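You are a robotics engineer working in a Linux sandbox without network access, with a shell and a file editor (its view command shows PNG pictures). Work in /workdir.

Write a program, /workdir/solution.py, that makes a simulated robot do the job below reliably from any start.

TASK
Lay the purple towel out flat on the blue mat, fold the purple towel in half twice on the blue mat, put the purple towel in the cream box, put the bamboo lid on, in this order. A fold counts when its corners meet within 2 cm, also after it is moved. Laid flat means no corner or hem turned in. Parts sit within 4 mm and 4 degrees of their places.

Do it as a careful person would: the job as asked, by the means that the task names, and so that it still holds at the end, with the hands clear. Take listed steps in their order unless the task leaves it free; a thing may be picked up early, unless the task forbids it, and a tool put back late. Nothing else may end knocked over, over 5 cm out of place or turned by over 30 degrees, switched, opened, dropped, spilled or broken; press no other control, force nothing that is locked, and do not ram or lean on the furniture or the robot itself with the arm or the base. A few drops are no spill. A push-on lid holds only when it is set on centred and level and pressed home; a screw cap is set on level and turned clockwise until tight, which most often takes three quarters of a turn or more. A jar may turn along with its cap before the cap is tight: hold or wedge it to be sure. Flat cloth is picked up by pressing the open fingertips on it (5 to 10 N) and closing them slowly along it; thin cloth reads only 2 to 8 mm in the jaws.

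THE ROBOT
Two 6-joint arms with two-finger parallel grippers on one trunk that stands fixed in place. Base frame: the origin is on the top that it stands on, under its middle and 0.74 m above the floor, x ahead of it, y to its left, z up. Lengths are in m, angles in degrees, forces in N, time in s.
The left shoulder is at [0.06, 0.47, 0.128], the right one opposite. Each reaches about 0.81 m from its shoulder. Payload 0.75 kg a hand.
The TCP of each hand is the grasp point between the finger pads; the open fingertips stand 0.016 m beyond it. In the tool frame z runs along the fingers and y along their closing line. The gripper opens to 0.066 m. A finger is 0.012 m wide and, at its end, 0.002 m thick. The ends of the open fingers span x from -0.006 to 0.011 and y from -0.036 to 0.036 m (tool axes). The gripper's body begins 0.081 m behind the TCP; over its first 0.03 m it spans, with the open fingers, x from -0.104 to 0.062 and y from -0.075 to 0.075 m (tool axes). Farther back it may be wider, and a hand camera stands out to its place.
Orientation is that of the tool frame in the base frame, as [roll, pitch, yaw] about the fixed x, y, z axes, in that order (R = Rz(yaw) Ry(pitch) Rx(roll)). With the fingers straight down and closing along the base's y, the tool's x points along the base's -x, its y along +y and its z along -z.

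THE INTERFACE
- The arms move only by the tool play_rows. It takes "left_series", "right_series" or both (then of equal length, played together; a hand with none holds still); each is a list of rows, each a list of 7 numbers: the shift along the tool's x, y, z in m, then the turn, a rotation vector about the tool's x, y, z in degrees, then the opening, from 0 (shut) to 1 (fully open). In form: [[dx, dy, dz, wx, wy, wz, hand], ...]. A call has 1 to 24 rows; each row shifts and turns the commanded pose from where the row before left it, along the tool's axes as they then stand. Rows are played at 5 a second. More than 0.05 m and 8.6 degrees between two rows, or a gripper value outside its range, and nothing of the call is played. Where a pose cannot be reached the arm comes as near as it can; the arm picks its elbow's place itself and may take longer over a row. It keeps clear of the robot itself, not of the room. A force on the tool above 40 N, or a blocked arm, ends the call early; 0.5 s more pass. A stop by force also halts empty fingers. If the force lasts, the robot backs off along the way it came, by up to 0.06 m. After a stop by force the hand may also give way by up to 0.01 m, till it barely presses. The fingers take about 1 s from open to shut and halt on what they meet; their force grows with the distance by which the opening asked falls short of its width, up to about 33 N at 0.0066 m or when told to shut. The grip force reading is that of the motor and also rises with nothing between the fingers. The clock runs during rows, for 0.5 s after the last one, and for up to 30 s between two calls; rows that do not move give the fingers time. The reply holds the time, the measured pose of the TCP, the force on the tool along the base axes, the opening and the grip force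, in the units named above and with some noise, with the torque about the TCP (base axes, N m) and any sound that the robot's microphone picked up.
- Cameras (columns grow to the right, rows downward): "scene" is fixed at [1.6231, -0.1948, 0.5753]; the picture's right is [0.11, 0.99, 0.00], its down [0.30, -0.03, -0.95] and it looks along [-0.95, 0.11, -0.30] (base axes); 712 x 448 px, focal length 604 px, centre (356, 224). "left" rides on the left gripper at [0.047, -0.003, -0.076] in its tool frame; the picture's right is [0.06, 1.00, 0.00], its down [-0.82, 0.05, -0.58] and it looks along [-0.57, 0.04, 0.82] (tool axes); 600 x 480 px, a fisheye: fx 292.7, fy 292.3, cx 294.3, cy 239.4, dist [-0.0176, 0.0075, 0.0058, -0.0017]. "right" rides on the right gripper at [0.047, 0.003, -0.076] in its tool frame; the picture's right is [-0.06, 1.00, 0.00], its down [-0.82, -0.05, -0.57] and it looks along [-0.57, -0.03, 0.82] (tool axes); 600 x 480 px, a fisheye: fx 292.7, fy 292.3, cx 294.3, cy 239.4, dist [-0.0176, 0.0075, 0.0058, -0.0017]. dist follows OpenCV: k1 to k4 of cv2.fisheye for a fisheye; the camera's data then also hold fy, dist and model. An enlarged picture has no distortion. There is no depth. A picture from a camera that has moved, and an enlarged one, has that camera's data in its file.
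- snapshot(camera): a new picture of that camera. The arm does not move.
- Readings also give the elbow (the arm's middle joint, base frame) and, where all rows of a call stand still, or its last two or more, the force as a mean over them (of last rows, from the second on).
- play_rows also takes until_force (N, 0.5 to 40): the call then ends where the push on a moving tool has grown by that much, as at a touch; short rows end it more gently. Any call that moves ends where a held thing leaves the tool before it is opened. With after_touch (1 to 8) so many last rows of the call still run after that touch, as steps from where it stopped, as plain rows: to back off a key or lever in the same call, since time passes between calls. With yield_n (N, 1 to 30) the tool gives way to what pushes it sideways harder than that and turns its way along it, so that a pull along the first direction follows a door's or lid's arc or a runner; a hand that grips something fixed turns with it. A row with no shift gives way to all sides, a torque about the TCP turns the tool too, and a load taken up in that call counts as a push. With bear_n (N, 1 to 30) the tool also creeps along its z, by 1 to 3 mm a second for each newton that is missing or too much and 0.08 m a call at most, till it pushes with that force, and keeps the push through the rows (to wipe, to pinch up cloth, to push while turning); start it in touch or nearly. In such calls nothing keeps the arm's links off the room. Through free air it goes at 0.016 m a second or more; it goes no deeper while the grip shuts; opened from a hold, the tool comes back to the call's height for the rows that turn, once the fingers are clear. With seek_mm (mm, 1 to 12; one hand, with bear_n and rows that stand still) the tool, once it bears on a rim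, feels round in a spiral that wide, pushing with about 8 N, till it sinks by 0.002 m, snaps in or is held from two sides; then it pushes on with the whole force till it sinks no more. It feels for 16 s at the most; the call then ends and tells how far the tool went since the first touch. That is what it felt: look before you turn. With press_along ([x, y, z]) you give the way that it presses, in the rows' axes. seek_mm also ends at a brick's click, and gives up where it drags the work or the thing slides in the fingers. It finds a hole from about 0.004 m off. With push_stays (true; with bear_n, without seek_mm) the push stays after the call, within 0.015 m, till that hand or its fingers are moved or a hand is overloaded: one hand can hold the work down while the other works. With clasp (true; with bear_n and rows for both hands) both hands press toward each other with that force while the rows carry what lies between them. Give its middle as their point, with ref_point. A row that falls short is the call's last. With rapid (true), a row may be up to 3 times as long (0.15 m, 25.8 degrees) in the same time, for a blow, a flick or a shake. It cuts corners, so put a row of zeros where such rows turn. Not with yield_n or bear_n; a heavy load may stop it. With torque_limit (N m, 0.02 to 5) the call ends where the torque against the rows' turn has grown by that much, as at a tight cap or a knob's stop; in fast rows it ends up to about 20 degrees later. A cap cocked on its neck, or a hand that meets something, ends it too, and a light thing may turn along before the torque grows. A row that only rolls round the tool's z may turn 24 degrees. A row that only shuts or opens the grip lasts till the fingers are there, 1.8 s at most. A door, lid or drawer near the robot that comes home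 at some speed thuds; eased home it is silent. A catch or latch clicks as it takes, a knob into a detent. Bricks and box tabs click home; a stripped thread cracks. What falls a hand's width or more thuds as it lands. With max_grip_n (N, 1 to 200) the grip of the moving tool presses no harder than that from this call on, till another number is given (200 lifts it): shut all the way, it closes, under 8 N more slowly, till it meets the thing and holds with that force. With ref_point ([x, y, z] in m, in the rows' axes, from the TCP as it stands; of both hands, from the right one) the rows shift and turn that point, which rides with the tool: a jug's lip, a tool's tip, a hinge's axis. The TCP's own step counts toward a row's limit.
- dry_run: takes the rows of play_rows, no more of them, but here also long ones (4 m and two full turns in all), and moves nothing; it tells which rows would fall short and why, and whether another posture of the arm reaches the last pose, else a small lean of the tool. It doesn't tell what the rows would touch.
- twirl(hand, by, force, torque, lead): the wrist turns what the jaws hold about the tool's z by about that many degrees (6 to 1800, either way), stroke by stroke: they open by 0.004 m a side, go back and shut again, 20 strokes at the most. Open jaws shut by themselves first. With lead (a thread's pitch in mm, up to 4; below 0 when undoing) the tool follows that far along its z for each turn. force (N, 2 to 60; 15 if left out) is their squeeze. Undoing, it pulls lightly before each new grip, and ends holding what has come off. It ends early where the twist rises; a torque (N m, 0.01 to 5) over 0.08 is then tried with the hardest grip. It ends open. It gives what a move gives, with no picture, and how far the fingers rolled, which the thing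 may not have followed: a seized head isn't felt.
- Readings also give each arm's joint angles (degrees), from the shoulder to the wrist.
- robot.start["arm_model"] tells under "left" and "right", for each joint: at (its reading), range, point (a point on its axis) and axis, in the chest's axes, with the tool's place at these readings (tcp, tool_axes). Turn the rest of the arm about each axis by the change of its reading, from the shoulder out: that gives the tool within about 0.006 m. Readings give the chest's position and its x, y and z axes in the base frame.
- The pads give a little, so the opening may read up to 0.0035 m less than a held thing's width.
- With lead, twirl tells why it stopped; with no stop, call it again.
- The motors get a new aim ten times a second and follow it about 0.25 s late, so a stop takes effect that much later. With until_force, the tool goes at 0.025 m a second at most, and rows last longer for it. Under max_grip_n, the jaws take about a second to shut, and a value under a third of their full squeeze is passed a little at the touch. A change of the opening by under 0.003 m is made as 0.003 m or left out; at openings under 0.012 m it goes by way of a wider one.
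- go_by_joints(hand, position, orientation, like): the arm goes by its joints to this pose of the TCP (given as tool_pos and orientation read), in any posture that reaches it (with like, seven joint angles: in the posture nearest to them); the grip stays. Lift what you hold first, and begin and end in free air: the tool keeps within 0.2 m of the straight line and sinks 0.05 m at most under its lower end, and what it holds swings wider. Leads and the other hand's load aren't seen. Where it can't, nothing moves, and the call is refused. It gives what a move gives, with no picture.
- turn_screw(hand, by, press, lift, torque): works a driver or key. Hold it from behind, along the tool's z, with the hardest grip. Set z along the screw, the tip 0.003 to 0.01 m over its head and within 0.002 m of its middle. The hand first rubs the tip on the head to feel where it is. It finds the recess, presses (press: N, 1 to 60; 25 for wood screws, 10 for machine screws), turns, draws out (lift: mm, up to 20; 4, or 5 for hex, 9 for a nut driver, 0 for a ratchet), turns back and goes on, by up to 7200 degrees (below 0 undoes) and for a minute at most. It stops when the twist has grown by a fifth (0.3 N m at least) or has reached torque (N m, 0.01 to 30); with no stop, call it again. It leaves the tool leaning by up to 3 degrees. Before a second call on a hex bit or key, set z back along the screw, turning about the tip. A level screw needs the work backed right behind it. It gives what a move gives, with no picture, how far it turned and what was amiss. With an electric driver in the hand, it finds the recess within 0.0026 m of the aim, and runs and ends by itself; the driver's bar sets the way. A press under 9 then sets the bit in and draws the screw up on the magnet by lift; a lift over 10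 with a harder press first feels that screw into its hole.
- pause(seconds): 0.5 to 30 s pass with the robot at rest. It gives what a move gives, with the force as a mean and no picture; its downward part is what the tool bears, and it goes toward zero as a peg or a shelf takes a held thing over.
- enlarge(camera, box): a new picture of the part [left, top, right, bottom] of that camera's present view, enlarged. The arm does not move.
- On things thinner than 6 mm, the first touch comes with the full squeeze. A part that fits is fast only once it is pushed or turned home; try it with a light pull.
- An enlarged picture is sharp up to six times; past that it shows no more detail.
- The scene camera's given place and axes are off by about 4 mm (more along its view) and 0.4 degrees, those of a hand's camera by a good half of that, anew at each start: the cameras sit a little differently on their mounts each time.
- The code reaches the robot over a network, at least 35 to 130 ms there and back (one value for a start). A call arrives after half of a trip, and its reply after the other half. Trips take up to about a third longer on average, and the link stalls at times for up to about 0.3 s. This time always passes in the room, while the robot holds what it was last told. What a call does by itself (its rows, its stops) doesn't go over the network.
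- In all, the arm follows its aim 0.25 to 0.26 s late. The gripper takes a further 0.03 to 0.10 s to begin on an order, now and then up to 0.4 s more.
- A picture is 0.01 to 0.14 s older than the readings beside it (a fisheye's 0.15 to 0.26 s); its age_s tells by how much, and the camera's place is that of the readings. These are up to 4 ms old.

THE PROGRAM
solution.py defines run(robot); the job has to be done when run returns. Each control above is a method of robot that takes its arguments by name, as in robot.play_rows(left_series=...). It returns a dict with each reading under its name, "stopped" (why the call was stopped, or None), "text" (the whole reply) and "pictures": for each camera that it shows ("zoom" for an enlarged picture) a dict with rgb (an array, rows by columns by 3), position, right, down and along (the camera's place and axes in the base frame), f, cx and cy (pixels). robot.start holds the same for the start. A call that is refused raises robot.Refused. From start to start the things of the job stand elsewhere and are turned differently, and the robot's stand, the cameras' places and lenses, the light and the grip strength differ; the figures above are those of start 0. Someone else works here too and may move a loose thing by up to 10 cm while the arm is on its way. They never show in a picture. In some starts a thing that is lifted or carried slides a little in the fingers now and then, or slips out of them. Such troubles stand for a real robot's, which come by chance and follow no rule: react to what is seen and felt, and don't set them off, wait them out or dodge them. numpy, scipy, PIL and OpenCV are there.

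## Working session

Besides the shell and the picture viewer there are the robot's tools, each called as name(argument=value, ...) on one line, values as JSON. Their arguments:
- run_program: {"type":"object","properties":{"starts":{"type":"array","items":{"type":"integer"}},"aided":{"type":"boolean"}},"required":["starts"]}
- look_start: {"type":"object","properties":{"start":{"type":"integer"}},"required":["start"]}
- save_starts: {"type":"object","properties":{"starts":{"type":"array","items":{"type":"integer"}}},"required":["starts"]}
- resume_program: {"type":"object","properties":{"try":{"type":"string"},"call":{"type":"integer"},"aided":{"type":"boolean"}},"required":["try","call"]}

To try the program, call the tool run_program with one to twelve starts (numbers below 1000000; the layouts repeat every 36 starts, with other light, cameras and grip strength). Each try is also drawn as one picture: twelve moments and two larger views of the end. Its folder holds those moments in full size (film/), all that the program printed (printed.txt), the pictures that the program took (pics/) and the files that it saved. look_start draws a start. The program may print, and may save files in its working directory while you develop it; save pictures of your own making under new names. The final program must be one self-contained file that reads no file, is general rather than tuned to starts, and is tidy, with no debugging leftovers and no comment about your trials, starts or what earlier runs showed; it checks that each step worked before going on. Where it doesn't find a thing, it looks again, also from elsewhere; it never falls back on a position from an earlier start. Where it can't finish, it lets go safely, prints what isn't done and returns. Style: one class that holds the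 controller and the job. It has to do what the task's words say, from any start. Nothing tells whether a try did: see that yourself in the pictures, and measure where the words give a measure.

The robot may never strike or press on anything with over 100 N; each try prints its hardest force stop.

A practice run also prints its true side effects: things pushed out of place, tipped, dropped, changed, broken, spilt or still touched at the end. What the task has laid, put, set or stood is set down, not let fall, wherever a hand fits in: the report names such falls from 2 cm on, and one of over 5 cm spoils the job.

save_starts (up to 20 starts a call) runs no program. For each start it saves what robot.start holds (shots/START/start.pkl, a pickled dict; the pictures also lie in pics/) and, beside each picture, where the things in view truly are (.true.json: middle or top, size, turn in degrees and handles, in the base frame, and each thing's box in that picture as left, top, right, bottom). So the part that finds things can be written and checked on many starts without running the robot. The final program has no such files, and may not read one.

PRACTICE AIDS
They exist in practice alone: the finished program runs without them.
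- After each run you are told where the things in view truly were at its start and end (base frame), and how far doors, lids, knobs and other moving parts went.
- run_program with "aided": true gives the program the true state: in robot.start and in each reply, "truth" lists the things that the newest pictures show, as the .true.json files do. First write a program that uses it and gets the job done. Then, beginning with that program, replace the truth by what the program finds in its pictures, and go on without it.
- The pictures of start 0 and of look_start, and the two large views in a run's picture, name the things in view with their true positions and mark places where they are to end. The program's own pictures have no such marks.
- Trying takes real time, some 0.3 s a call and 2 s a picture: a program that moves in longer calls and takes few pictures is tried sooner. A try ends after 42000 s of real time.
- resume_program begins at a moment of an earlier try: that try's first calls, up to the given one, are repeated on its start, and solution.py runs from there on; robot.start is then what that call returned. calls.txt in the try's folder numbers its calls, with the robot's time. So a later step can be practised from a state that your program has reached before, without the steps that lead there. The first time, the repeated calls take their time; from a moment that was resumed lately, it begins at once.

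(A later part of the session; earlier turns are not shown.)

resume_program(try="082_start52", call=127, aided=true)

```text
start 52: the program ran to its end; ended at 258 s after 55 calls; force stops 0; side effects: none; picture: runs/086_start52/film.png
truly, at the start (base frame, m): purple towel middle [0.318, 0.486, 0.02], its own corners [[0.311, 0.407, 0.003], [0.44, 0.487, 0.009], [0.238, 0.565, 0.003], [0.274, 0.401, 0.003]], 32% lying open; blue mat top [0.385, 0.155, 0.0], turned 90.0 degrees; cream box top [0.332, -0.167, 0.005], turned 106.0 degrees; cream box middle [0.332, -0.167, 0.028], turned 106.0 degrees; bamboo lid middle [0.333, -0.438, 0.017], turned 92.0 degrees
truly, at the end (base frame, m): purple towel middle [0.325, -0.171, 0.018], its own corners [[0.229, -0.116, 0.018], [0.219, -0.119, 0.024], [0.236, -0.114, 0.035], [0.243, -0.111, 0.012]], 25% lying open; blue mat top [0.385, 0.155, 0.0], turned 90.0 degrees; cream box top [0.334, -0.184, 0.005], turned 104.0 degrees; cream box middle [0.334, -0.184, 0.028], turned 104.0 degrees; bamboo lid middle [0.333, -0.438, 0.017], turned 92.0 degrees; lamp tube board middle [0.245, -0.26, -0.183], turned 90.0 degrees; exhaust screen middle [0.36, -0.26, -0.323], turned 90.0 degrees; fan motor middle [0.345, -0.175, -0.332], turned 90.0 degrees; fan impeller middle [0.25, -0.184, -0.348], turned 90.0 degrees; exhaust screen middle [0.36, -0.34, -0.323], turned 90.0 degrees
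VARIANT ['082_start52/states/127_fold_along', 'fold(); pat2((0.05,0.035)); box(0.5,-8,off=0,lay=lay(-8),shots=False); patbox((-0.02,0.005),(-0.02,-0.04))']
MAT o46.0 tip [288 -64 77] bottom [233 -57 3] rel [[-9 -2 6] [-13 1 12] [1 -7 28]] top 0.032 spread 16
pat o46.0 tip [278 -24 61] bottom [233 -57 3] rel [[-9 -2 6] [-13 1 12] [1 -7 28]] top 0.032 spread 16
scooped o12.3 z12 lean [29  1] Ar-tip [-48 -80 -8] rel [[2 -14 13] [-3 -17 19] [7 -7 31]] top 0.057 spread 17
low o11.2 z69 lean [ 0 -1] Ar-tip [-51 -43 -53] rel [[-5 -24 19] [-4 -21 27] [10 -31 65]] top 0.115 spread 33
lifted o10.8 z199 lean [-22   6] Ar-tip [-61 -25 -42] rel [[1 -30 14] [5 -34 17] [32 -50 38]] top 0.238 spread 59
stage o10.6 z221 lean [-9  1] Ar-tip [-60 -22 -44] rel [[-1 -28 15] [3 -34 15] [23 -45 42]] top 0.262 spread 50
stage o10.6 z114 lean [-8  1] Ar-tip [-60 -24 -45] rel [[-1 -28 14] [1 -33 17] [20 -42 44]] top 0.155 spread 47
stage o10.6 z72 lean [-8 -1] Ar-tip [-44 -38 -57] rel [[-1 -31 25] [3 -39 28] [11 -31 52]] top 0.114 spread 39
stage o10.6 z55 lean [2 0] Ar-tip [-50 -53 -47] rel [[3 -20 18] [7 -32 23] [12 -21 45]] top 0.099 spread 32
stage o10.6 z26 lean [21  0] Ar-tip [-61 -60 -15] rel [[2 -14 8] [0 -25 11] [6 -11 30]] top 0.069 spread 25
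UP o49.8 z74 lean [ 4 -1] Ar-tip [-44 -80 -61] rel [[1 -15 5] [2 -26 10] [2 -9 22]] top 0.044 spread 26
pat o46.7 tip [332 -170 63] bottom [245 -111 13] rel [[0 -16 5] [2 -26 10] [1 -8 22]] top 0.042 spread 26
pat o46.7 tip [289 -175 68] bottom [243 -111 12] rel [[1 -15 6] [2 -25 12] [1 -8 23]] top 0.04 spread 25
```

resume_program(try="059_start40", call=104, aided=true)

```text
start 40: the program ran to its end; ended at 220 s after 53 calls; force stops 0; side effects: none; picture: runs/087_start40/film.png
truly, at the start (base frame, m): purple towel middle [0.405, 0.376, 0.025], its own corners [[0.391, 0.3, 0.003], [0.507, 0.388, 0.012], [0.3, 0.451, 0.003], [0.422, 0.284, 0.046]], 21% lying open; blue mat top [0.385, 0.055, 0.0], turned 90.0 degrees; cream box top [0.357, -0.284, 0.005], turned 78.0 degrees; cream box middle [0.357, -0.284, 0.028], turned 78.0 degrees; bamboo lid middle [0.386, -0.536, 0.017], turned 90.0 degrees; mirror pan middle [0.319, 0.25, -0.172], turned 90.0 degrees; lamp cover board middle [0.245, 0.25, -0.187], turned 90.0 degrees; tube lamp body middle [0.245, -0.055, -0.144], turned 90.0 degrees
truly, at the end (base frame, m): purple towel middle [0.358, -0.275, 0.019], its own corners [[0.285, -0.191, 0.019], [0.274, -0.194, 0.02], [0.283, -0.197, 0.033], [0.322, -0.242, 0.008]], 25% lying open; blue mat top [0.385, 0.055, 0.0], turned 90.0 degrees; cream box top [0.358, -0.283, 0.005], turned 78.0 degrees; cream box middle [0.358, -0.283, 0.028], turned 78.0 degrees; bamboo lid middle [0.386, -0.536, 0.017], turned 90.0 degrees; plug-in lamp tube middle [0.292, -0.3, -0.177], turned 90.0 degrees; plug-in lamp tube middle [0.292, -0.355, -0.177], turned 90.0 degrees; plug-in lamp tube middle [0.292, -0.41, -0.177], turned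 90.0 degrees; lamp tube board middle [0.245, -0.36, -0.183], turned 90.0 degrees; plug-in lamp tube middle [0.292, -0.465, -0.177], turned 90.0 degrees; tube lamp body middle [0.245, -0.055, -0.144], turned 90.0 degrees; exhaust screen middle [0.36, -0.36, -0.323], turned 90.0 degrees; fan motor middle [0.345, -0.275, -0.332], turned 90.0 degrees; fan impeller middle [0.25, -0.284, -0.348], turned 90.0 degrees; exhaust screen middle [0.36, -0.44, -0.323], turned 90.0 degrees
VARIANT ['059_start40/states/104_fold_along', 'fold(); pat2((0.05,0.035)); box(0.5,-8,off=0,lay=lay(-8),shots=False); patbox((-0.02,0.005),(-0.02,-0.04))']
MAT o46.1 tip [274 -120 76] bottom [213 -108 4] rel [[-12 0 5] [-14 3 11] [-5 -7 21]] top 0.031 spread 14
pat o46.1 tip [260 -76 61] bottom [213 -108 4] rel [[-12 0 5] [-14 3 11] [-5 -7 21]] top 0.031 spread 14
scooped o13.4 z10 lean [28  0] Ar-tip [-56 -81 -6] rel [[1 -16 15] [-2 -18 22] [3 -7 30]] top 0.056 spread 18
low o12.4 z72 lean [ 0 -1] Ar-tip [-65 -59 -27] rel [[0 -18 9] [-1 -18 16] [13 -16 33]] top 0.116 spread 21
lifted o11.7 z197 lean [-9 -1] Ar-tip [-45 4 -38] rel [[-20 -38 13] [-16 -47 12] [2 -69 32]] top 0.238 spread 69
stage o11.7 z223 lean [-9  0] Ar-tip [-36 7 -43] rel [[-26 -46 13] [-20 -53 10] [-2 -79 32]] top 0.264 spread 79
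stage o11.7 z110 lean [-8  1] Ar-tip [-44 2 -41] rel [[-21 -49 20] [-18 -55 18] [2 -71 33]] top 0.15 spread 71
stage o11.7 z72 lean [-8 -1] Ar-tip [-42 -6 -45] rel [[-11 -61 21] [-8 -68 18] [8 -64 31]] top 0.115 spread 69
stage o11.7 z56 lean [1 0] Ar-tip [-23 -25 -48] rel [[-16 -63 28] [-10 -72 25] [-3 -63 37]] top 0.099 spread 72
stage o11.6 z28 lean [21  0] Ar-tip [2 -55 -20] rel [[-47 -39 18] [-42 -50 16] [-40 -39 28]] top 0.07 spread 66
UP o50.0 z77 lean [ 4 -1] Ar-tip [18 -59 -69] rel [[-44 -44 10] [-38 -55 11] [-37 -46 24]] top 0.041 spread 67
pat o46.1 tip [367 -270 63] bottom [322 -242 8] rel [[-42 -47 11] [-37 -57 12] [-36 -47 25]] top 0.04 spread 68
pat o46.1 tip [327 -256 71] bottom [322 -242 8] rel [[-42 -47 11] [-37 -57 12] [-36 -48 25]] top 0.04 spread 68
```

```bash
cd /workdir; ls dev; wc -l dev/core.py dev/sight.py dev/job.py; cat dev/mk.sh
```

```text
awb.py
base.py
cam.py
colstat.py
core.py
core_v10.py
core_v11.py
core_v2.py
core_v5.py
core_v6.py
core_v7.py
core_v8.py
core_v9.py
devjob.py
e1.py
e2.py
e3.py
e4.py
e5.py
e6.py
e7.py
e_cal.py
ecommon.py
ed.py
fit0.py
g.pkl
job.py
job0.py
job_closed.py
job_v1.py
job_v10.py
job_v11.py
job_v2.py
job_v3.py
job_v4.py
job_v5.py
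job_v6.py
job_v7.py
job_v8.py
job_v9.py
k.txt
mk.sh
plan.json
sight.py
sight_v10.py
sight_v11.py
sight_v2.py
sight_v5.py
sight_v6.py
sight_v7.py
sight_v8.py
sight_v9.py
sum.sh
t_a.py
t_all.py
t_box.py
t_box2.py
t_bx.py
t_cast.py
t_chk.py
t_cl.py
t_dbl.py
t_dbl2.py
t_dbl3.py
t_edge.py
t_ekf.py
t_ekf2.py
t_el.py
t_f2.py
t_f2b.py
t_f3.py
t_f4.py
t_f5.py
t_fit.py
t_fold.py
t_gap.py
t_gap2.py
t_gap3.py
t_gap4.py
t_gap5.py
t_hang.py
t_ib.py
t_in.py
t_j.py
t_lay.py
t_list.py
t_m.py
t_m2.py
t_m3.py
t_m4.py
t_mat.py
t_moved.py
t_moved2.py
t_moved3.py
t_out.py
t_out2.py
t_pb.py
t_rel.py
t_seq.py
t_st.py
t_tips.py
t_top.py
t_v.py
t_ways.py
t_z.py
tools.py
variants.json
x_any.py
x_body.py
x_body_closed.py
x_body_ridge.py
x_box.py
x_diag.py
x_fold.py
x_funcs.py
x_head.py
x_lid.py
x_nudge.py
x_stack.py
x_stack_body.py
x_stuck.py
  409 dev/core.py
  259 dev/sight.py
  736 dev/job.py
 1404 total
#!/bin/bash
# mk.sh clean | dev [extra]
cd /workdir
if [ "$1" = clean ]; then cat dev/core.py dev/sight.py dev/job.py > solution.py; else cat dev/core.py dev/sight.py dev/job.py dev/devjob.py $2 > solution.py; fi
python -m py_compile solution.py && python -m pyflakes solution.py 2>/dev/null | head
```

```bash
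cd /workdir; cat dev/core.py
```

```text
from contextlib import suppress
from itertools import combinations
from types import SimpleNamespace

import cv2
import numpy as np
from scipy.ndimage import gaussian_filter, gaussian_filter1d, maximum_filter1d, median_filter
from scipy.optimize import least_squares
from scipy.spatial import cKDTree
from scipy.spatial.transform import Rotation

HANDS = ("left", "right")
SHOULDER = {"left": np.array([0.06, 0.47, 0.128]), "right": np.array([0.06, -0.47, 0.128])}
UPPER_ARM, FOREARM, WRIST_TO_TCP, TCP_TO_TIP = 0.3059, 0.3, 0.2, 0.016
FULL_OPENING = 0.066
FINGER_CORNER = (0.0075, 0.034)
MOST_LEAN, LONGEST_SPAN = 20, 0.588
LONGEST_ROW = np.array([0.049, 8.5])
FINGERS_DOWN = np.diag([-1.0, 1.0, -1.0])
OFFSET_SPREAD = np.array([0.015, 0.012, 0.012, 0.05, 0.03, 0.05, 0.01, 0.01, 0.003])
PLAY_SPREAD = np.repeat([0.0012, 0.004], 3)
MARKS = 100

MAT_HALF = np.array([0.185, 0.23])
GRID_HALF, GRID_STEP = np.array([0.16, 0.2]), 0.04
TABLE_TINT = np.array([-0.075, -0.035])

TOWEL_WIDTH, TOWEL_LENGTH, LAYER = 0.297, 0.396, 0.0055
FLAT, OPEN_AREA = (0.389, 0.287), 0.082
FOLDED_ONCE, FOLDED_TWICE = (0.393, 0.143), (0.189, 0.142)
EVEN_FOLDS, MOST_GAP, EDGE_STEP = (0.1385, 0.186), 0.0185, 0.0055
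EDGE_INSET, EDGE_BITE, EDGE_GRIP, HELD_HEM = 0.018, 0.012, 0.7, 0.031
FOLD_SHIFT, FOLD_INSET = 0.0115, 0.05
STACK_HELD, STACK_LEAST = 0.012, 0.008
SCOOPS = {2: (0.046, 0.035, 0.007), 4: (0.066, 0.054, 0.0215)}
MOST_TILT, CARRY_TILT = 28, 21
LAYING = [(0.03, 0.22), (0.042, 0.14), (0.035, 0.108), (0.0, 0.075), (-0.022, 0.055), (-0.03, 0.042), (-0.027, 0.024)]

CASE_HALF, OPENING_HALF = np.array([0.124, 0.099]), np.array([0.12, 0.095])
BOX_GAP, LEEWAY = 0.032, 0.018
RIM_HEIGHT, PLATE, PLUG, KNOB_GRIP = 0.055, 0.005, 0.007, 0.008

PARKING = {"left": ((0.3, 0.42), 0.25, 0), "right": ((0.28, -0.36), 0.24, 20)}
CLEAR_HEIGHT, LID_CARRY = 0.11, 0.105

CELL = 0.002
PLAN = np.stack(np.meshgrid(np.arange(0.0, 0.66, CELL), np.arange(-0.8, 0.8, CELL), indexing="ij"), -1)
WORKTOP = (np.abs(PLAN - [0.34, 0]) < [0.26, 0.64]).all(-1)


class Setback(Exception):
    """A step did not work out."""


# ---------------------------------------------------------------- geometry
# A hand's pose is [x, y, z, yaw, lean_x, lean_y]: the point between its fingertips, the heading
# of its camera (the jaws close across it), and how far the fingers are swung toward +x and +y.

def rotation(vector):
    return Rotation.from_rotvec(np.asarray(vector, float)).as_matrix()


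def turn(degrees):
    return rotation([0, 0, np.radians(degrees)])


def heading(degrees):
    return np.array([np.cos(np.radians(degrees)), np.sin(np.radians(degrees))])


def bearing(vector):
    return float(np.degrees(np.arctan2(vector[1], vector[0])))


def wrap(degrees, period=360.0):
    return (degrees + period / 2) % period - period / 2


def unit(vector):
    return vector / (np.linalg.norm(vector, axis=-1, keepdims=True) + 1e-12)


def across(vector):
    return np.array([-vector[1], vector[0]])


def axes_of(pose):
    return rotation(np.radians([pose[5], -pose[4], 0])) @ turn(pose[3]) @ FINGERS_DOWN


def pose_of(hand, tip, axes):
    lean = unit(axes[:2, 2]) * np.degrees(np.arccos(np.clip(-axes[2, 2], -1, 1)))
    upright = rotation(np.radians([lean[1], -lean[0], 0])).T @ axes
    arm = bearing(tip - SHOULDER[hand])
    return np.array([*tip, arm + wrap(bearing(-upright[:, 0]) - arm), *lean])


def skeleton(hand, tcp, axes):
    """The arm's six joints with its tool at this pose: a point of each one's axis, and the axes."""
    shoulder, wrist = SHOULDER[hand], tcp - WRIST_TO_TCP * axes[:, 2]
    span = np.clip(np.linalg.norm(wrist - shoulder), 0.05, UPPER_ARM + FOREARM - 1e-4)
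    hinge = unit(np.cross([0, 0, 1], wrist - shoulder))
    lift = np.arccos((UPPER_ARM**2 + span**2 - FOREARM**2) / (2 * UPPER_ARM * span))
    elbow = shoulder + UPPER_ARM * rotation(-lift * hinge) @ unit(wrist - shoulder)
    forearm = unit(wrist - elbow)
    return (np.array([shoulder, shoulder, elbow, wrist, wrist, wrist]),
            np.array([[0, 0, 1], hinge, hinge, forearm, unit(np.cross(forearm, axes[:, 2])), axes[:, 2]]))


def error_model(hand, tcp, axes):
    """The tool's shift and turn per unit of offset in each joint and of shift in the arm's foot."""
    points, spins = skeleton(hand, tcp, axes)
    return np.hstack([np.hstack([np.cross(spins, tcp - points), spins]).T, np.eye(6, 3)])


def within_reach(hand, pose):
    """Whether the arm gets to the pose with some room to spare in every joint."""
    axes = axes_of(pose)
    points, spins = skeleton(hand, pose[:3] - TCP_TO_TIP * axes[:, 2], axes)
    forearm = spins[3] @ axes
    span, rise = np.linalg.norm(points[3] - points[0]), (points[2, 2] - points[0, 2]) / UPPER_ARM
    bend, roll = np.degrees(np.arccos(np.clip(forearm[2], -1, 1))), bearing(forearm[:2] * [-1, 1])
    return bool(0.17 < span < LONGEST_SPAN and rise > 0.225 and 12 < bend < 119 and abs(roll) < 166)


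def posture(hand, spot, height, yaw, level=False, standoff=0.0):
    """The most upright pose that reaches the point, or points at it from a standoff.

    Level: with both fingertips equally high, if it can."""
    out = unit(np.asarray(spot) - SHOULDER[hand][:2])
    yaw = bearing(out) + wrap(yaw - bearing(out))
    along = heading(yaw) * np.sign(heading(yaw) @ out + 1e-9)
    for way, most in [(along, MOST_LEAN + 1)] * level + [(out, 95)]:
        for lean in np.arange(0, most, 2.0):
            pose = np.array([*spot, height, yaw, *(way * lean)])
            pose[:3] -= standoff * axes_of(pose)[:, 2]
            if within_reach(hand, pose):
                return pose
    raise Setback(f"a place is out of the {hand} hand's reach")


def level_yaw(hand, spot, yaw):
    """The yaw nearest to this one at which both fingertips get down on the spot without much lean."""
    out = np.asarray(spot) - SHOULDER[hand][:2]
    for trial in np.linspace(yaw, yaw + wrap(bearing(out) - yaw, 180), 16):
        if abs(posture(hand, spot, 0.01, trial, True)[4:] @ across(heading(trial))) < 1:
            break
    return trial


def swung(hand, pose, lean):
    """The pose with as much of this further lean as the arm allows."""
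    poses = [pose + [0, 0, 0, 0, *(share * np.asarray(lean))] for share in np.linspace(1, 0, 11)]
    return next((pose for pose in poses if within_reach(hand, pose)), pose)


def raised(pose, distance):
    """The pose drawn back along its own fingers."""
    return pose - [*distance * axes_of(pose)[:, 2], 0, 0, 0]


def yaw_across(way):
    """The yaw, ahead or to the left, at which the jaws close along this way."""
    return wrap(bearing(way) + 45, 180) + 45


def pinning(pin, inward, opening, tilt):
    """A hand's pose and grip with its inner fingertip at the pin, and the outer one lower by the tilt."""
    middle = pin - opening / 2 * np.array([*heading(tilt)[0] * inward, heading(tilt)[1]])
    return np.array([*middle, yaw_across(inward), *tilt * inward, opening / FULL_OPENING])


def read_pose(reading, hand):
    axes = Rotation.from_euler("xyz", reading[hand + "_orientation"], degrees=True).as_matrix()
    return np.array(reading[hand + "_tool_pos"], float), axes


def eased(hand, tcp, axes):
    """The tool swung outward about its fingertips as far as it takes to keep the elbow bent."""
    tip = tcp + TCP_TO_TIP * axes[:, 2]
    hinge = unit(np.cross(tip - SHOULDER[hand], [0, 0, 1]))
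    for lean in np.arange(0, 20, 0.5):
        leaned = rotation(np.radians(lean) * hinge) @ axes
        if np.linalg.norm(tip - (TCP_TO_TIP + WRIST_TO_TCP) * leaned[:, 2] - SHOULDER[hand]) < LONGEST_SPAN + 0.001:
            break
    return tip - TCP_TO_TIP * leaned[:, 2], leaned


def with_sag(hand, tcp, axes):
    """The aim that lets the soft arm come to rest at this pose."""
    out = tcp[:2] - SHOULDER[hand][:2]
    return tcp + [0, 0, 0.055 * out @ out], rotation([*across(out) * -0.058, 0]) @ axes


# ---------------------------------------------------------------- pictures

def make_view(picture, cast=(0.0, 0.0)):
    """A picture with its camera, its log brightness and its red and blue tints against green."""
    u, _, vt = np.linalg.svd(np.array([picture["right"], picture["down"], picture["along"]]).T)
    logs = np.log(cv2.GaussianBlur(picture["rgb"].astype(np.float32), (0, 0), 1.0) + 4)
    return SimpleNamespace(
        rgb=picture["rgb"], at=np.array(picture["position"], float), axes=u @ vt,
        focal=np.array([picture["f"], picture.get("fy", picture["f"])]),
        centre=np.array([picture["cx"], picture["cy"]]),
        fisheye=np.array(picture["dist"]) if picture.get("model") == "fisheye" else None,
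        light=logs[..., 1], red=logs[..., 0] - logs[..., 1] - np.float32(cast[0]),
        blue=logs[..., 2] - logs[..., 1] - np.float32(cast[1]))


def lens_gain(view, angle):
    return np.polyval([*view.fisheye[::-1], 1.0], np.minimum(angle**2, 2.5))


def project(view, points):
    local = (np.asarray(points, float) - view.at) @ view.axes
    if view.fisheye is None:
        return local[..., :2] / np.maximum(local[..., 2:], 1e-6) * view.focal + view.centre
    angle = np.arctan2(np.linalg.norm(local[..., :2], axis=-1, keepdims=True), local[..., 2:])
    return unit(local[..., :2]) * angle * lens_gain(view, angle) * view.focal + view.centre


def rays(view, pixels):
    flat = (np.asarray(pixels, float) - view.centre) / view.focal
    if view.fisheye is None:
        return unit(np.concatenate([flat, np.ones_like(flat[..., :1])], -1)) @ view.axes.T
    angle = radius = np.linalg.norm(flat, axis=-1, keepdims=True)
    for _ in range(4):
        angle = radius / lens_gain(view, angle)
    return np.concatenate([unit(flat) * np.sin(angle), np.cos(angle)], -1) @ view.axes.T


def on_level(view, pixels, height=0.0):
    """Where the pixels' rays meet a level plane (x, y)."""
    ray = rays(view, pixels)
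    return view.at[:2] + ray[..., :2] * (height - view.at[2]) / np.minimum(ray[..., 2:], -1e-3)


def sample(image, pixels):
    """The image's values at an array of pixels; 0 outside it."""
    pixels = np.asarray(pixels, np.float32)
    flat = pixels.reshape(-1, 2)
    rows = np.zeros((len(flat) // 1024 + 1, 1024, 2), np.float32)
    rows.reshape(-1, 2)[:len(flat)] = flat
    values = cv2.remap(image.astype(np.float32), rows, None, cv2.INTER_LINEAR)
    return values.reshape(-1, *image.shape[2:])[:len(flat)].reshape(*pixels.shape[:-1], *image.shape[2:])


def morph(mask, operation, size):
    disc = cv2.getStructuringElement(cv2.MORPH_ELLIPSE, (size, size))
    return cv2.morphologyEx(mask.astype(np.uint8), operation, disc) > 0


def lit(view, share):
    return view.light > np.percentile(view.light[::4, ::4], 95) + np.log(share)


def mat_mask(view):
    mask = (view.blue - view.red > 0.15) & (view.red < 0.1 * view.blue) & (view.blue > 0.06) & lit(view, 0.3)
    return morph(morph(mask, cv2.MORPH_CLOSE, 3), cv2.MORPH_OPEN, 5)


def table_mask(view):
    mask = np.hypot(view.red - TABLE_TINT[0], view.blue - TABLE_TINT[1]) < 0.05
    mask |= (view.rgb.min(-1) > 230) & ~towel_mask(view)
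    return morph(mask & lit(view, 0.45), cv2.MORPH_OPEN, 3)


def towel_mask(view, dimmest=0.42):
    mask = (view.red > 0.03) & (view.red > 0.17 * view.blue) & (view.blue > 0.07) & (view.red + view.blue > 0.15)
    bright = view.light + view.blue > np.percentile(view.light[::4, ::4], 95) + np.log(dimmest)
    glaring = (view.rgb[..., ::2].min(-1) > 244) & (np.minimum(view.red, view.blue) > 0.025)
    return morph(mask & bright | glaring, cv2.MORPH_OPEN, 3)


def colour_cast(view):
    """How far this camera's rendering of the table top lies from the table's own tint."""
    x, y = np.meshgrid(np.arange(0.08, 0.52, 0.005), np.arange(-0.58, 0.58, 0.005))
    pixels = project(view, np.stack([x, y, 0 * x], -1))
    pixels = pixels[sample(lit(view, 0.55), pixels) > 0.99]
    clipped = sample(view.rgb.max(-1), pixels) > 250
    casts = (sample(np.dstack([view.red, view.blue]), pixels) - TABLE_TINT) * ~clipped[:, None]
    bins = np.arange(-0.2, 0.201, 0.005)
    counts = gaussian_filter(np.histogram2d(*casts.T, bins=(bins, bins), weights=1 - 0.9 * clipped)[0], 3)
    choices = np.stack(np.meshgrid(bins[:-1], bins[:-1], indexing="ij"), -1) + 0.0025
    counts = (counts + 1e-6) * np.exp(-(choices**2).sum(-1) / 0.02)
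    return choices[np.unravel_index(counts.argmax(), counts.shape)]


def crests(response, normal, where):
    """Sub-pixel maxima of a response along its normals: rows of x, y, normal x, normal y."""
    y, x = np.nonzero(where)
    at, normal = np.stack([x, y], -1), normal[y, x]
    before, here, after = sample(response, at - normal), response[y, x], sample(response, at + normal)
    shift = 0.5 * (before - after) / np.minimum(before - 2 * here + after, -1e-9)
    return np.hstack([at + normal * shift[:, None], normal])[(here >= before) & (here > after)]


def edges(image, where, least):
    slope = np.dstack([cv2.Sobel(image, -1, 1, 0), cv2.Sobel(image, -1, 0, 1)]) / 8
    size = np.linalg.norm(slope, axis=-1)
    return crests(size, unit(slope), where & (size > least))


def mat_marks(view):
    """Points on the mat's outline and on its printed lines."""
    mat = mat_mask(view)
    grey = view.rgb[..., 0].astype(np.float32) + view.rgb[..., 1]
    border = morph(mat, cv2.MORPH_DILATE, 9) & morph(table_mask(view), cv2.MORPH_DILATE, 9)
    outline = edges(cv2.GaussianBlur(grey, (0, 0), 1.2), border, 8)
    smooth = cv2.GaussianBlur(np.log(grey + 8), (0, 0), 1.5)
    xx, xy, yy = (cv2.Sobel(smooth, -1, *order) / 4 for order in ((2, 0), (1, 1), (0, 2)))
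    ridge, angle = np.hypot((xx - yy) / 2, xy) - (xx + yy) / 2, 0.5 * np.arctan2(-2 * xy, yy - xx)
    inside = morph(mat, cv2.MORPH_ERODE, 9) & (ridge > 0.006)
    return outline, crests(ridge, np.dstack([np.cos(angle), np.sin(angle)]), inside)


def thin(rows, most):
    return rows[::len(rows) // most + 1]


def move_view(view, pivot, error):
    """The view with its camera shifted by error[:3] and turned about the pivot by error[3:]."""
    spin = rotation(error[3:6])
    return SimpleNamespace(**{**vars(view), "at": pivot + error[:3] + spin @ (view.at - pivot), "axes": spin @ view.axes})


def fit_to_mat(view, pivot, guess, variance, mat):
    """The camera's error (shift, turn about the pivot) that puts the mat's lines in their places.

    Gives it with its covariance, or None. The guess and its covariance weigh in."""
    outline, lines = mat_marks(view)
    marks = np.vstack([thin(outline, 400), thin(lines, 1200)])
    printed = np.arange(len(marks)) >= len(thin(outline, 400))
    to_mat = turn(mat[2]).T
    seen = move_view(view, pivot, guess)
    spot = (on_level(seen, marks[:, :2]) - mat[:2]) @ to_mat[:2, :2].T
    along = marks[:, :2] + marks[:, [3, 2]] * [-1, 1]
    run = unit((on_level(seen, along) - mat[:2]) @ to_mat[:2, :2].T - spot)
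    keep = (np.abs(spot) < MAT_HALF + 0.09).all(1) & (np.abs(run).max(1) > 0.95) & (rays(seen, marks[:, :2])[:, 2] < -0.3)
    if keep.sum() < 120:
        return None
    ray, printed = rays(view, marks[keep, :2]), printed[keep]
    sheet = unit(np.cross(ray, rays(view, along[keep])))
    fixed = np.abs(run[keep]).argmin(1)
    index = np.arange(len(ray))
    scale, whiten = np.sqrt(np.diag(variance)), np.linalg.inv(np.linalg.cholesky(variance))

    def slant(spin):
        misses = (sheet @ (to_mat @ rotation(spin)).T)[index, 1 - fixed]
        return np.concatenate([misses / 0.05, (spin - guess[3:]) / scale[3:]])

    def misses(error):
        """How far each mark lies from its nearest line, in metres and in pixels."""
        spin = rotation(error[3:])
        eye = to_mat @ (pivot + error[:3] + spin @ (view.at - pivot) - [*mat[:2], 0])
        way = ray @ (to_mat @ spin).T
        down = np.minimum(way[:, 2], -1e-3)
        place = eye[fixed] - way[index, fixed] * eye[2] / down
        line = np.clip(np.round(place / GRID_STEP) * GRID_STEP, -GRID_HALF[fixed], GRID_HALF[fixed])
        line = np.where(printed, line, np.sign(place) * MAT_HALF[fixed])
        return line - place, (line - place) * down / np.hypot(line - eye[fixed], eye[2]) * view.focal[0]

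    def cost(error, width):
        miss = misses(error)[1] / width
        return np.concatenate([np.sign(miss) * np.sqrt(np.log1p(miss**2) * min(MARKS / len(miss), 0.25)), whiten @ (error - guess)])

    def on_outline(error):
        gaps = [misses(error)[0][~printed & (fixed == axis)] for axis in (0, 1)]
        return error + [*to_mat[:2, :2].T @ [np.median(gap) if len(gap) > 10 else 0 for gap in gaps], 0, 0, 0, 0]

    results = []
    upright = np.concatenate([guess[:3], least_squares(slant, guess[3:], loss="soft_l1", x_scale=0.01).x])
    for error in (guess, on_outline(upright), upright, on_outline(guess)):
        for width in (6.0, 2.0, 0.8):
            fit = least_squares(cost, error, args=(width,), x_scale=scale, max_nfev=12, ftol=1e-3)
            error = fit.x
        good = np.abs(misses(error)[1]) < 1.2
        sides = [good[~printed & (fixed == axis)] for axis in (0, 1)]
        edge_share = min(side.mean() if len(side) > 20 else 1 for side in sides)
        plausible = np.linalg.norm(whiten @ (error - guess)) < 7
        if plausible and edge_share > 0.3 and min((good & (fixed == axis)).sum() for axis in (0, 1)) > 30:
            results.append((good.mean(), (error, np.linalg.inv(fit.jac.T @ fit.jac))))
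            if good.mean() > 0.7 and edge_share > 0.6:
                break
    share, best = max(results, key=lambda result: result[0], default=(0, None))
    return best if share > 0.5 else None


def mount_shift(view, tcp, axes):
    """The camera's true place against its given one (tool axes), from the open fingers' outer corners."""
    corners = np.array([[FINGER_CORNER[0], side * FINGER_CORNER[1], TCP_TO_TIP] for side in (-1, 1)])
    expected = project(view, tcp + corners @ axes.T)
    dark = ~lit(view, 0.48) & (np.hypot(view.red, view.blue) < 0.16)
    count, labels = cv2.connectedComponents(morph(dark, cv2.MORPH_OPEN, 3).astype(np.uint8))
    found = []
    for side, pixel in zip((-1, 1), expected):
        x, y = (pixel + [side * 55, 55]).astype(int)
        rows, columns = np.nonzero(labels == max(np.bincount(labels[y - 15:y + 15, x - 15:x + 15].ravel(), minlength=2)[1:].argmax() + 1, 1))
        points = np.stack([columns, rows], -1)
        points = points[np.linalg.norm(points - pixel, axis=1) < 50]
        if len(points) < 200:
            return None
        found.append(points[np.argsort(points @ [side * 0.6, 0.8])[:4]].mean(0))
    sight = rays(view, np.array(found)) @ axes
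    eye = (view.at - tcp) @ axes
    normal = np.eye(3) - sight[:, :, None] * sight[:, None, :]
    shift = np.linalg.solve(normal.sum(0), np.einsum("nij,nj->i", normal, corners - eye))
    miss = np.abs(np.einsum("nij,nj->ni", normal, corners - eye - shift)).max()
    return shift if miss < 0.0012 and np.linalg.norm(shift) < 0.012 else None
```

```bash
cd /workdir; cat dev/sight.py
```

```text
# ---------------------------------------------------------------- the table from above

def from_above(view, image, height=0.0, stride=1):
    """The image laid on a level plane, in the cells of PLAN."""
    cells = PLAN[::stride, ::stride]
    return sample(image, project(view, np.dstack([cells, np.full(cells.shape[:2], height)])))


def in_sight(view):
    """The pixels that show neither the robot nor the lens's dark rim."""
    dark = ~lit(view, 0.48) & (np.hypot(view.red, view.blue) < 0.16) | ~lit(view, 0.2)
    return ~morph(morph(dark, cv2.MORPH_OPEN, 7), cv2.MORPH_DILATE, 9)


def warmth(view):
    return np.clip(view.red - view.blue, -0.04, 0.4)


def match_rectangle(plan, half, weights, where, near):
    """The best place of a rectangle in a coarse plan, as (x, y, yaw) and a score; the yaw lies near the given one.

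    The weights count the plan's mean in the rectangle's middle, just inside it and just outside it."""
    span = np.arange(-np.hypot(*half) - 0.02, np.hypot(*half) + 0.02, 2 * CELL)
    span = np.concatenate([-span[span > CELL][::-1], [0], span[span > CELL]])
    offsets = np.stack(np.meshgrid(span, span, indexing="ij"), -1)
    best = (-np.inf, None)
    for yaw in near + np.arange(-48, 49, 3.0):
        depth = (half - np.abs(offsets @ turn(yaw)[:2, :2])).min(-1)
        zones = depth > 0.04, (depth > 0) & (depth < 0.014), (depth < 0) & (depth > -0.014)
        kernel = sum(weight * zone / zone.sum() for weight, zone in zip(weights, zones))
        score = np.where(where[::2, ::2], cv2.filter2D(plan, -1, kernel, borderType=cv2.BORDER_CONSTANT), -np.inf)
        cell = np.unravel_index(score.argmax(), score.shape)
        if score[cell] > best[0]:
            best = (score[cell], np.array([*PLAN[::2, ::2][cell], yaw]))
    return best[1], best[0]


def fit_rectangle(view, image, half, pose, spread, searches, least):
    """Fit a rectangle's pose to where the image falls off outward; also gives each side's share of hits."""
    along = np.linspace(-0.88, 0.88, 32)
    ones = np.ones_like(along)
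    points = np.concatenate([np.stack(pair, -1) for pair in ((ones, along), (-ones, along), (along, ones), (along, -ones))]) * half
    normals = np.repeat([[1, 0], [-1, 0], [0, 1], [0, -1]], len(along), axis=0)
    visible, guess = in_sight(view), np.array(pose, float)
    for search in searches:
        offsets = np.linspace(-search, search, 41)
        axes = axes_of(pose)
        pixels = project(view, pose[:3] + (points[:, None] + normals[:, None] * offsets[:, None]) @ axes[:, :2].T)
        way = unit(pixels[:, -1:] - pixels[:, :1])
        fall = (sample(image, pixels - way) - sample(image, pixels + way)) * (sample(visible, pixels) > 0.99)
        peak = fall.argmax(1)[:, None]
        near = np.linalg.norm(pixels - np.take_along_axis(pixels, peak[..., None], 1), axis=-1) < 3
        weight = np.maximum(fall - 0.6 * fall.max(1, keepdims=True), 0) * near
        found = (fall.max(1) > least) & (peak[:, 0] % 40 > 0)
        if found.sum() < 15:
            return pose, np.zeros(4)
        ray = rays(view, (pixels * weight[..., None]).sum(1)[found] / weight.sum(1)[found, None])

        def misses(trial):
            axes = axes_of(trial)
            sheet = unit(np.cross(trial[:3] + points[found] @ axes[:, :2].T - view.at, normals[found, ::-1] @ axes[:, :2].T))
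            return (sheet * ray).sum(1) * view.focal[0]

        def cost(trial, width):
            miss = misses(trial) / width
            return np.concatenate([np.sign(miss) * np.sqrt(np.log1p(miss**2)), (trial - guess) / spread])

        for width in (4.0, 1.0):
            pose = least_squares(cost, pose, args=(width,), x_scale=spread, max_nfev=20, ftol=1e-4).x
    found[found] = np.abs(misses(pose)) < 1.5
    return pose, found.reshape(4, -1).mean(1)


def outline_of(views, height):
    """The towel's outline as evenly spaced points, with a flag on those that border on unseen ground."""
    towel, clear = np.zeros((2, *PLAN.shape[:2]), bool)
    for view in views:
        steep = np.linalg.norm(PLAN - view.at[:2], axis=-1) < 1.5 * (view.at[2] - height)
        mask = towel_mask(view)
        towel |= steep & (from_above(view, mask, height) > 0.5)
        clear |= steep & (from_above(view, in_sight(view) & ~mask, height) > 0.5)
    towel = morph(morph(towel & ~clear, cv2.MORPH_CLOSE, 3), cv2.MORPH_OPEN, 2)
    contours = cv2.findContours(towel.astype(np.uint8), cv2.RETR_EXTERNAL, cv2.CHAIN_APPROX_NONE)[0]
    contour = max(contours, key=cv2.contourArea, default=np.zeros((1, 1, 2), int))
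    if cv2.contourArea(contour) * CELL**2 < 0.0008:
        return None
    columns, rows = contour[:, 0].T
    unseen = morph(morph(~towel & ~clear, cv2.MORPH_OPEN, 5), cv2.MORPH_DILATE, 7)[rows, columns]
    points = gaussian_filter1d(PLAN[rows, columns], 1.0, axis=0, mode="wrap")
    way = np.cumsum(np.linalg.norm(points - np.roll(points, 1, axis=0), axis=1))
    even = np.stack([np.interp(np.arange(way[0], way[-1], CELL), way, values) for values in (*points.T, unseen)], -1)
    return SimpleNamespace(points=even[:, :2], unseen=even[:, 2] > 0, area=cv2.contourArea(contour) * CELL**2)


def corners_of(outline):
    """The outline's corners, each with its two sides and a flaw that is under 1 for a flat, square one."""
    points, count = outline.points, len(outline.points)
    back, ahead = unit(np.roll(points, 13, axis=0) - points), unit(np.roll(points, -13, axis=0) - points)
    turning = back[:, 1] * ahead[:, 0] - back[:, 0] * ahead[:, 1]
    sharpness = np.where(turning * turning.sum() > 0, (back * ahead).sum(1), -1)
    corners = []
    for index in np.nonzero((sharpness > -0.65) & (sharpness == maximum_filter1d(sharpness, 21, mode="wrap")))[0]:
        arms = [(index + way * np.arange(4, 26)) % count for way in (-1, 1)]
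        middles = np.array([points[arm].mean(0) for arm in arms])
        sides = np.array([np.linalg.svd(points[arm] - middle)[2][0] for arm, middle in zip(arms, middles)])
        sides *= np.sign(((middles - points[index]) * sides).sum(1))[:, None]
        normals = sides[:, ::-1] * [-1, 1]
        meet = np.linalg.lstsq(normals, (normals * middles).sum(1), rcond=None)[0]
        bend = max(np.abs((points[arm] - middle) @ normal).max() for arm, middle, normal in zip(arms, middles, normals))
        blunt = np.linalg.norm(points - meet, axis=1).min()
        flaw = max(abs(sides[0] @ sides[1]) / 0.3, bend / 0.0035, blunt / 0.007)
        if not outline.unseen[(index + np.arange(-8, 9)) % count].any():
            corners.append(SimpleNamespace(at=meet if flaw < 1.2 else points[index], sides=sides, flaw=flaw,
                                           inward=unit(back[index] + ahead[index]), sharpness=sharpness[index]))
    return corners


def creases_of(view, height):
    """Places and directions on the towel where its shading changes sharply, as at an edge that lies on it."""
    light = cv2.GaussianBlur(view.light, (0, 0), 1.0)
    marks = edges(light, morph(towel_mask(view), cv2.MORPH_ERODE, 9), 0.018)
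    spots, ahead = (on_level(view, marks[:, :2] + step * marks[:, [3, 2]] * [-1, 1], height) for step in (0, 1))
    return np.hstack([spots, unit(ahead - spots)])


def depths_in_towel(towel, spots):
    return np.array([cv2.pointPolygonTest(towel.points.astype(np.float32), spot.tolist(), True) for spot in spots])


def quad_of(outline):
    """The outline's extreme points (near right, near left, far left, far right) and the sides between them."""
    angle = wrap(cv2.minAreaRect(outline.points.astype(np.float32))[2], 90)
    quad = np.array([outline.points[(outline.points @ heading(angle + way)).argmax()] for way in (225, 135, 45, -45)])
    return quad, np.linalg.norm(np.roll(quad, -1, axis=0) - quad, axis=1)


def lies_flat(towel):
    quad, sides = quad_of(towel)
    corners = [corner.at for corner in corners_of(towel) if corner.flaw < 1.2]
    return (len(corners) == 4 and cKDTree(corners).query(quad)[0].max() < 0.01 and len(towel.creases) < 60
            and (np.abs(sides - FLAT * 2) < 0.011).all() and towel.area > 0.985 * FLAT[0] * FLAT[1])


def has_size(towel, size, slack):
    return (np.abs(quad_of(towel)[1] - size * 2) < slack).all() and towel.area > 0.9 * size[0] * size[1]


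def top_edge(view, corner, inward, aside, height):
    """How far inward of a corner the top layer's edge lies, at some distance aside from it.

    That edge is the innermost sharp step from dark to bright, or else the outline."""
    depth, spread = np.arange(-0.02, 0.06, 0.0005), np.linspace(-0.012, 0.012, 25)[:, None]
    steps = []
    for slant in np.linspace(-0.3, 0.3, 9):
        spots = corner + aside + spread[..., None] * unit(aside) + (depth + slant * spread)[..., None] * inward
        pixels = project(view, np.dstack([spots, np.full(spots.shape[:2], height)]))
        light = sample(view.light, pixels).mean(0)
        steps.append(gaussian_filter1d(light, 2, order=1) - gaussian_filter1d(median_filter(np.gradient(light), 25), 2))
    step = np.max(steps, axis=0)
    outline = depth[np.argmax(sample(towel_mask(view), pixels).mean(0) > 0.5)]
    found = (step == maximum_filter1d(step, 9)) & (step > EDGE_STEP) & (depth < outline + 0.045)
    return np.max(depth[found], initial=outline)


def corner_gap(view, corner, ways, height):
    """The way from the top layer's corner to the farthest corner that shows under it, along the short and long side."""
    outline = outline_of([view], height)
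    if outline is None or np.linalg.norm(outline.points - corner, axis=1).min() > 0.02:
        raise Setback("the towel is not where it was")
    top = [top_edge(view, corner, ways[0], 0.035 * ways[1], height), top_edge(view, corner, ways[1], 0.022 * ways[0], height)]
    points = (outline.points - corner) @ ways.T - CELL
    points = points[np.linalg.norm(points, axis=1) < 0.035]
    return max((top - points[(points @ slope).argmin()] for slope in ((1, 0.4), (0.4, 1))), key=np.linalg.norm)


def shift_between(old, new, spot):
    """How far the outline around a spot lies from where it was seen before; None if it is not the same."""
    seen = new.points[~new.unseen & (np.linalg.norm(new.points - spot, axis=1) < 0.06)]
    if len(seen) < 12:
        return None
    tree, shift = cKDTree(old.points), np.zeros(2)
    for _ in range(30):
        gaps, nearest = tree.query(seen - shift)
        shift += np.average(seen - shift - old.points[nearest], axis=0, weights=1 / (gaps + 0.003))
    return shift if np.linalg.norm(shift) < 0.025 and np.median(gaps) < 0.006 else None


def corner_near(view, expected, height):
    """The towel's corner that the view shows by the expected place; that place if it shows none."""
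    outline = outline_of([view], height)
    found = [corner.at for corner in (corners_of(outline) if outline else []) if np.linalg.norm(corner.at - expected) < 0.035]
    return min(found, key=lambda at: np.linalg.norm(at - expected), default=expected)


def runs_on(towel, corner, way):
    """Whether a corner's side goes on as a crease where it meets other cloth, and so lies on top of it."""
    side, steps = corner.sides[(corner.sides @ way).argmax()], np.arange(0, 0.2, 0.004)
    entry = steps[np.argmax(depths_in_towel(towel, corner.at + steps[:, None] * side) > 0.009)]
    ahead, aside = ((towel.creases[:, :2] - corner.at) @ axis for axis in (side, across(side)))
    return np.sum((np.abs(ahead - entry - 0.005) < 0.015) & (np.abs(aside) < 0.012) & (np.abs(towel.creases[:, 2:] @ side) > 0.96)) > 5


def upper_edge(towel):
    """The left and right end of the long edge that lies on top of a towel doubled along its diagonal, or None.

    It runs from a square corner on the near side to one of the tips, more often the right one."""
    found = []
    for right, left in combinations(sorted(corners_of(towel), key=lambda corner: corner.at[1]), 2):
        along, length = unit(right.at - left.at), np.linalg.norm(right.at - left.at)
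        ends = (left, along), (right, -along)
        if 0.25 < abs(along[0]) < 0.76 and 0.28 < length < 0.425 and (towel.points.mean(0) - left.at) @ across(along) > 0:
            flaws = [min(end.flaw, 2) if (end.sides @ way).max() > 0.93 else 2 for end, way in ends]
            mirrored = int(along[0] < 0)
            on_top = flaws[mirrored] < 1.2 and runs_on(towel, *ends[mirrored])
            if on_top or not mirrored:
                found.append((sum(flaws) + 10 * abs(length - FLAT[0]) + mirrored - 3 * on_top, (left.at, right.at)))
    return min(found, key=lambda edge: edge[0], default=(0, None))[1]


def outer_edge(towel, way):
    """The left and right end of an open towel's far (way 1) or near (-1) edge; None unless it is a long one."""
    quad = quad_of(towel)[0]
    squares = [corner.at for corner in corners_of(towel) if corner.flaw < 1.2]
    left, right = (next((at for at in squares if np.linalg.norm(at - end) < 0.01), end) for end in quad[[2, 3] if way > 0 else [1, 0]])
    return (left, right) if 0.325 < np.linalg.norm(right - left) < 0.425 else None


def hanging_length(view, top):
    """How far the towel hangs below a point, as the scene camera sees it."""
    side, z = np.meshgrid(np.arange(-0.2, 0.2, CELL), np.arange(0, top[2], CELL))
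    plane = np.dstack([top[:2] + side[..., None] * across(unit(top[:2] - view.at[:2])), z])
    mask = morph(sample(towel_mask(view, 0.28), project(view, plane)) > 0.5, cv2.MORPH_CLOSE, 5)
    count, labels, stats, _ = cv2.connectedComponentsWithStats(mask.astype(np.uint8))
    if count < 2:
        raise Setback("the towel does not hang from the hand")
    return np.clip(top[2] - z[labels == 1 + stats[1:, 4].argmax()].min() + 0.018, 0.24, 0.44)


def depth_in(pose, points):
    """How far points lie inside the outline of the box or the lid; negative outside it."""
    return (CASE_HALF - np.abs((points - pose[:2]) @ turn(pose[3])[:2, :2])).min(-1)


def left_wall(box):
    return box[:2] + CASE_HALF * [[1, 1], [-1, 1]] @ turn(box[3])[:2, :2].T


def fit_box(view, guess, slant=0.5):
    """The rim's pose: first by the walls' colour, then by the bright rim around the opening."""
    spread = np.array([0.01, 0.01, 0.005, 3, slant, slant])
    pose, _ = fit_rectangle(view, warmth(view), CASE_HALF - 0.002, guess, spread, (0.015, 0.006), 0.02)
    return fit_rectangle(view, -view.light, OPENING_HALF, pose, spread / 2, (0.005, 0.003), 0.03)


def fit_lid(view, guess):
    spread = np.array([0.01, 0.01, 0.01, 3, 3, 3])
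    return fit_rectangle(view, view.red - view.blue, CASE_HALF, guess, spread, (0.02, 0.008, 0.004), 0.02)
```

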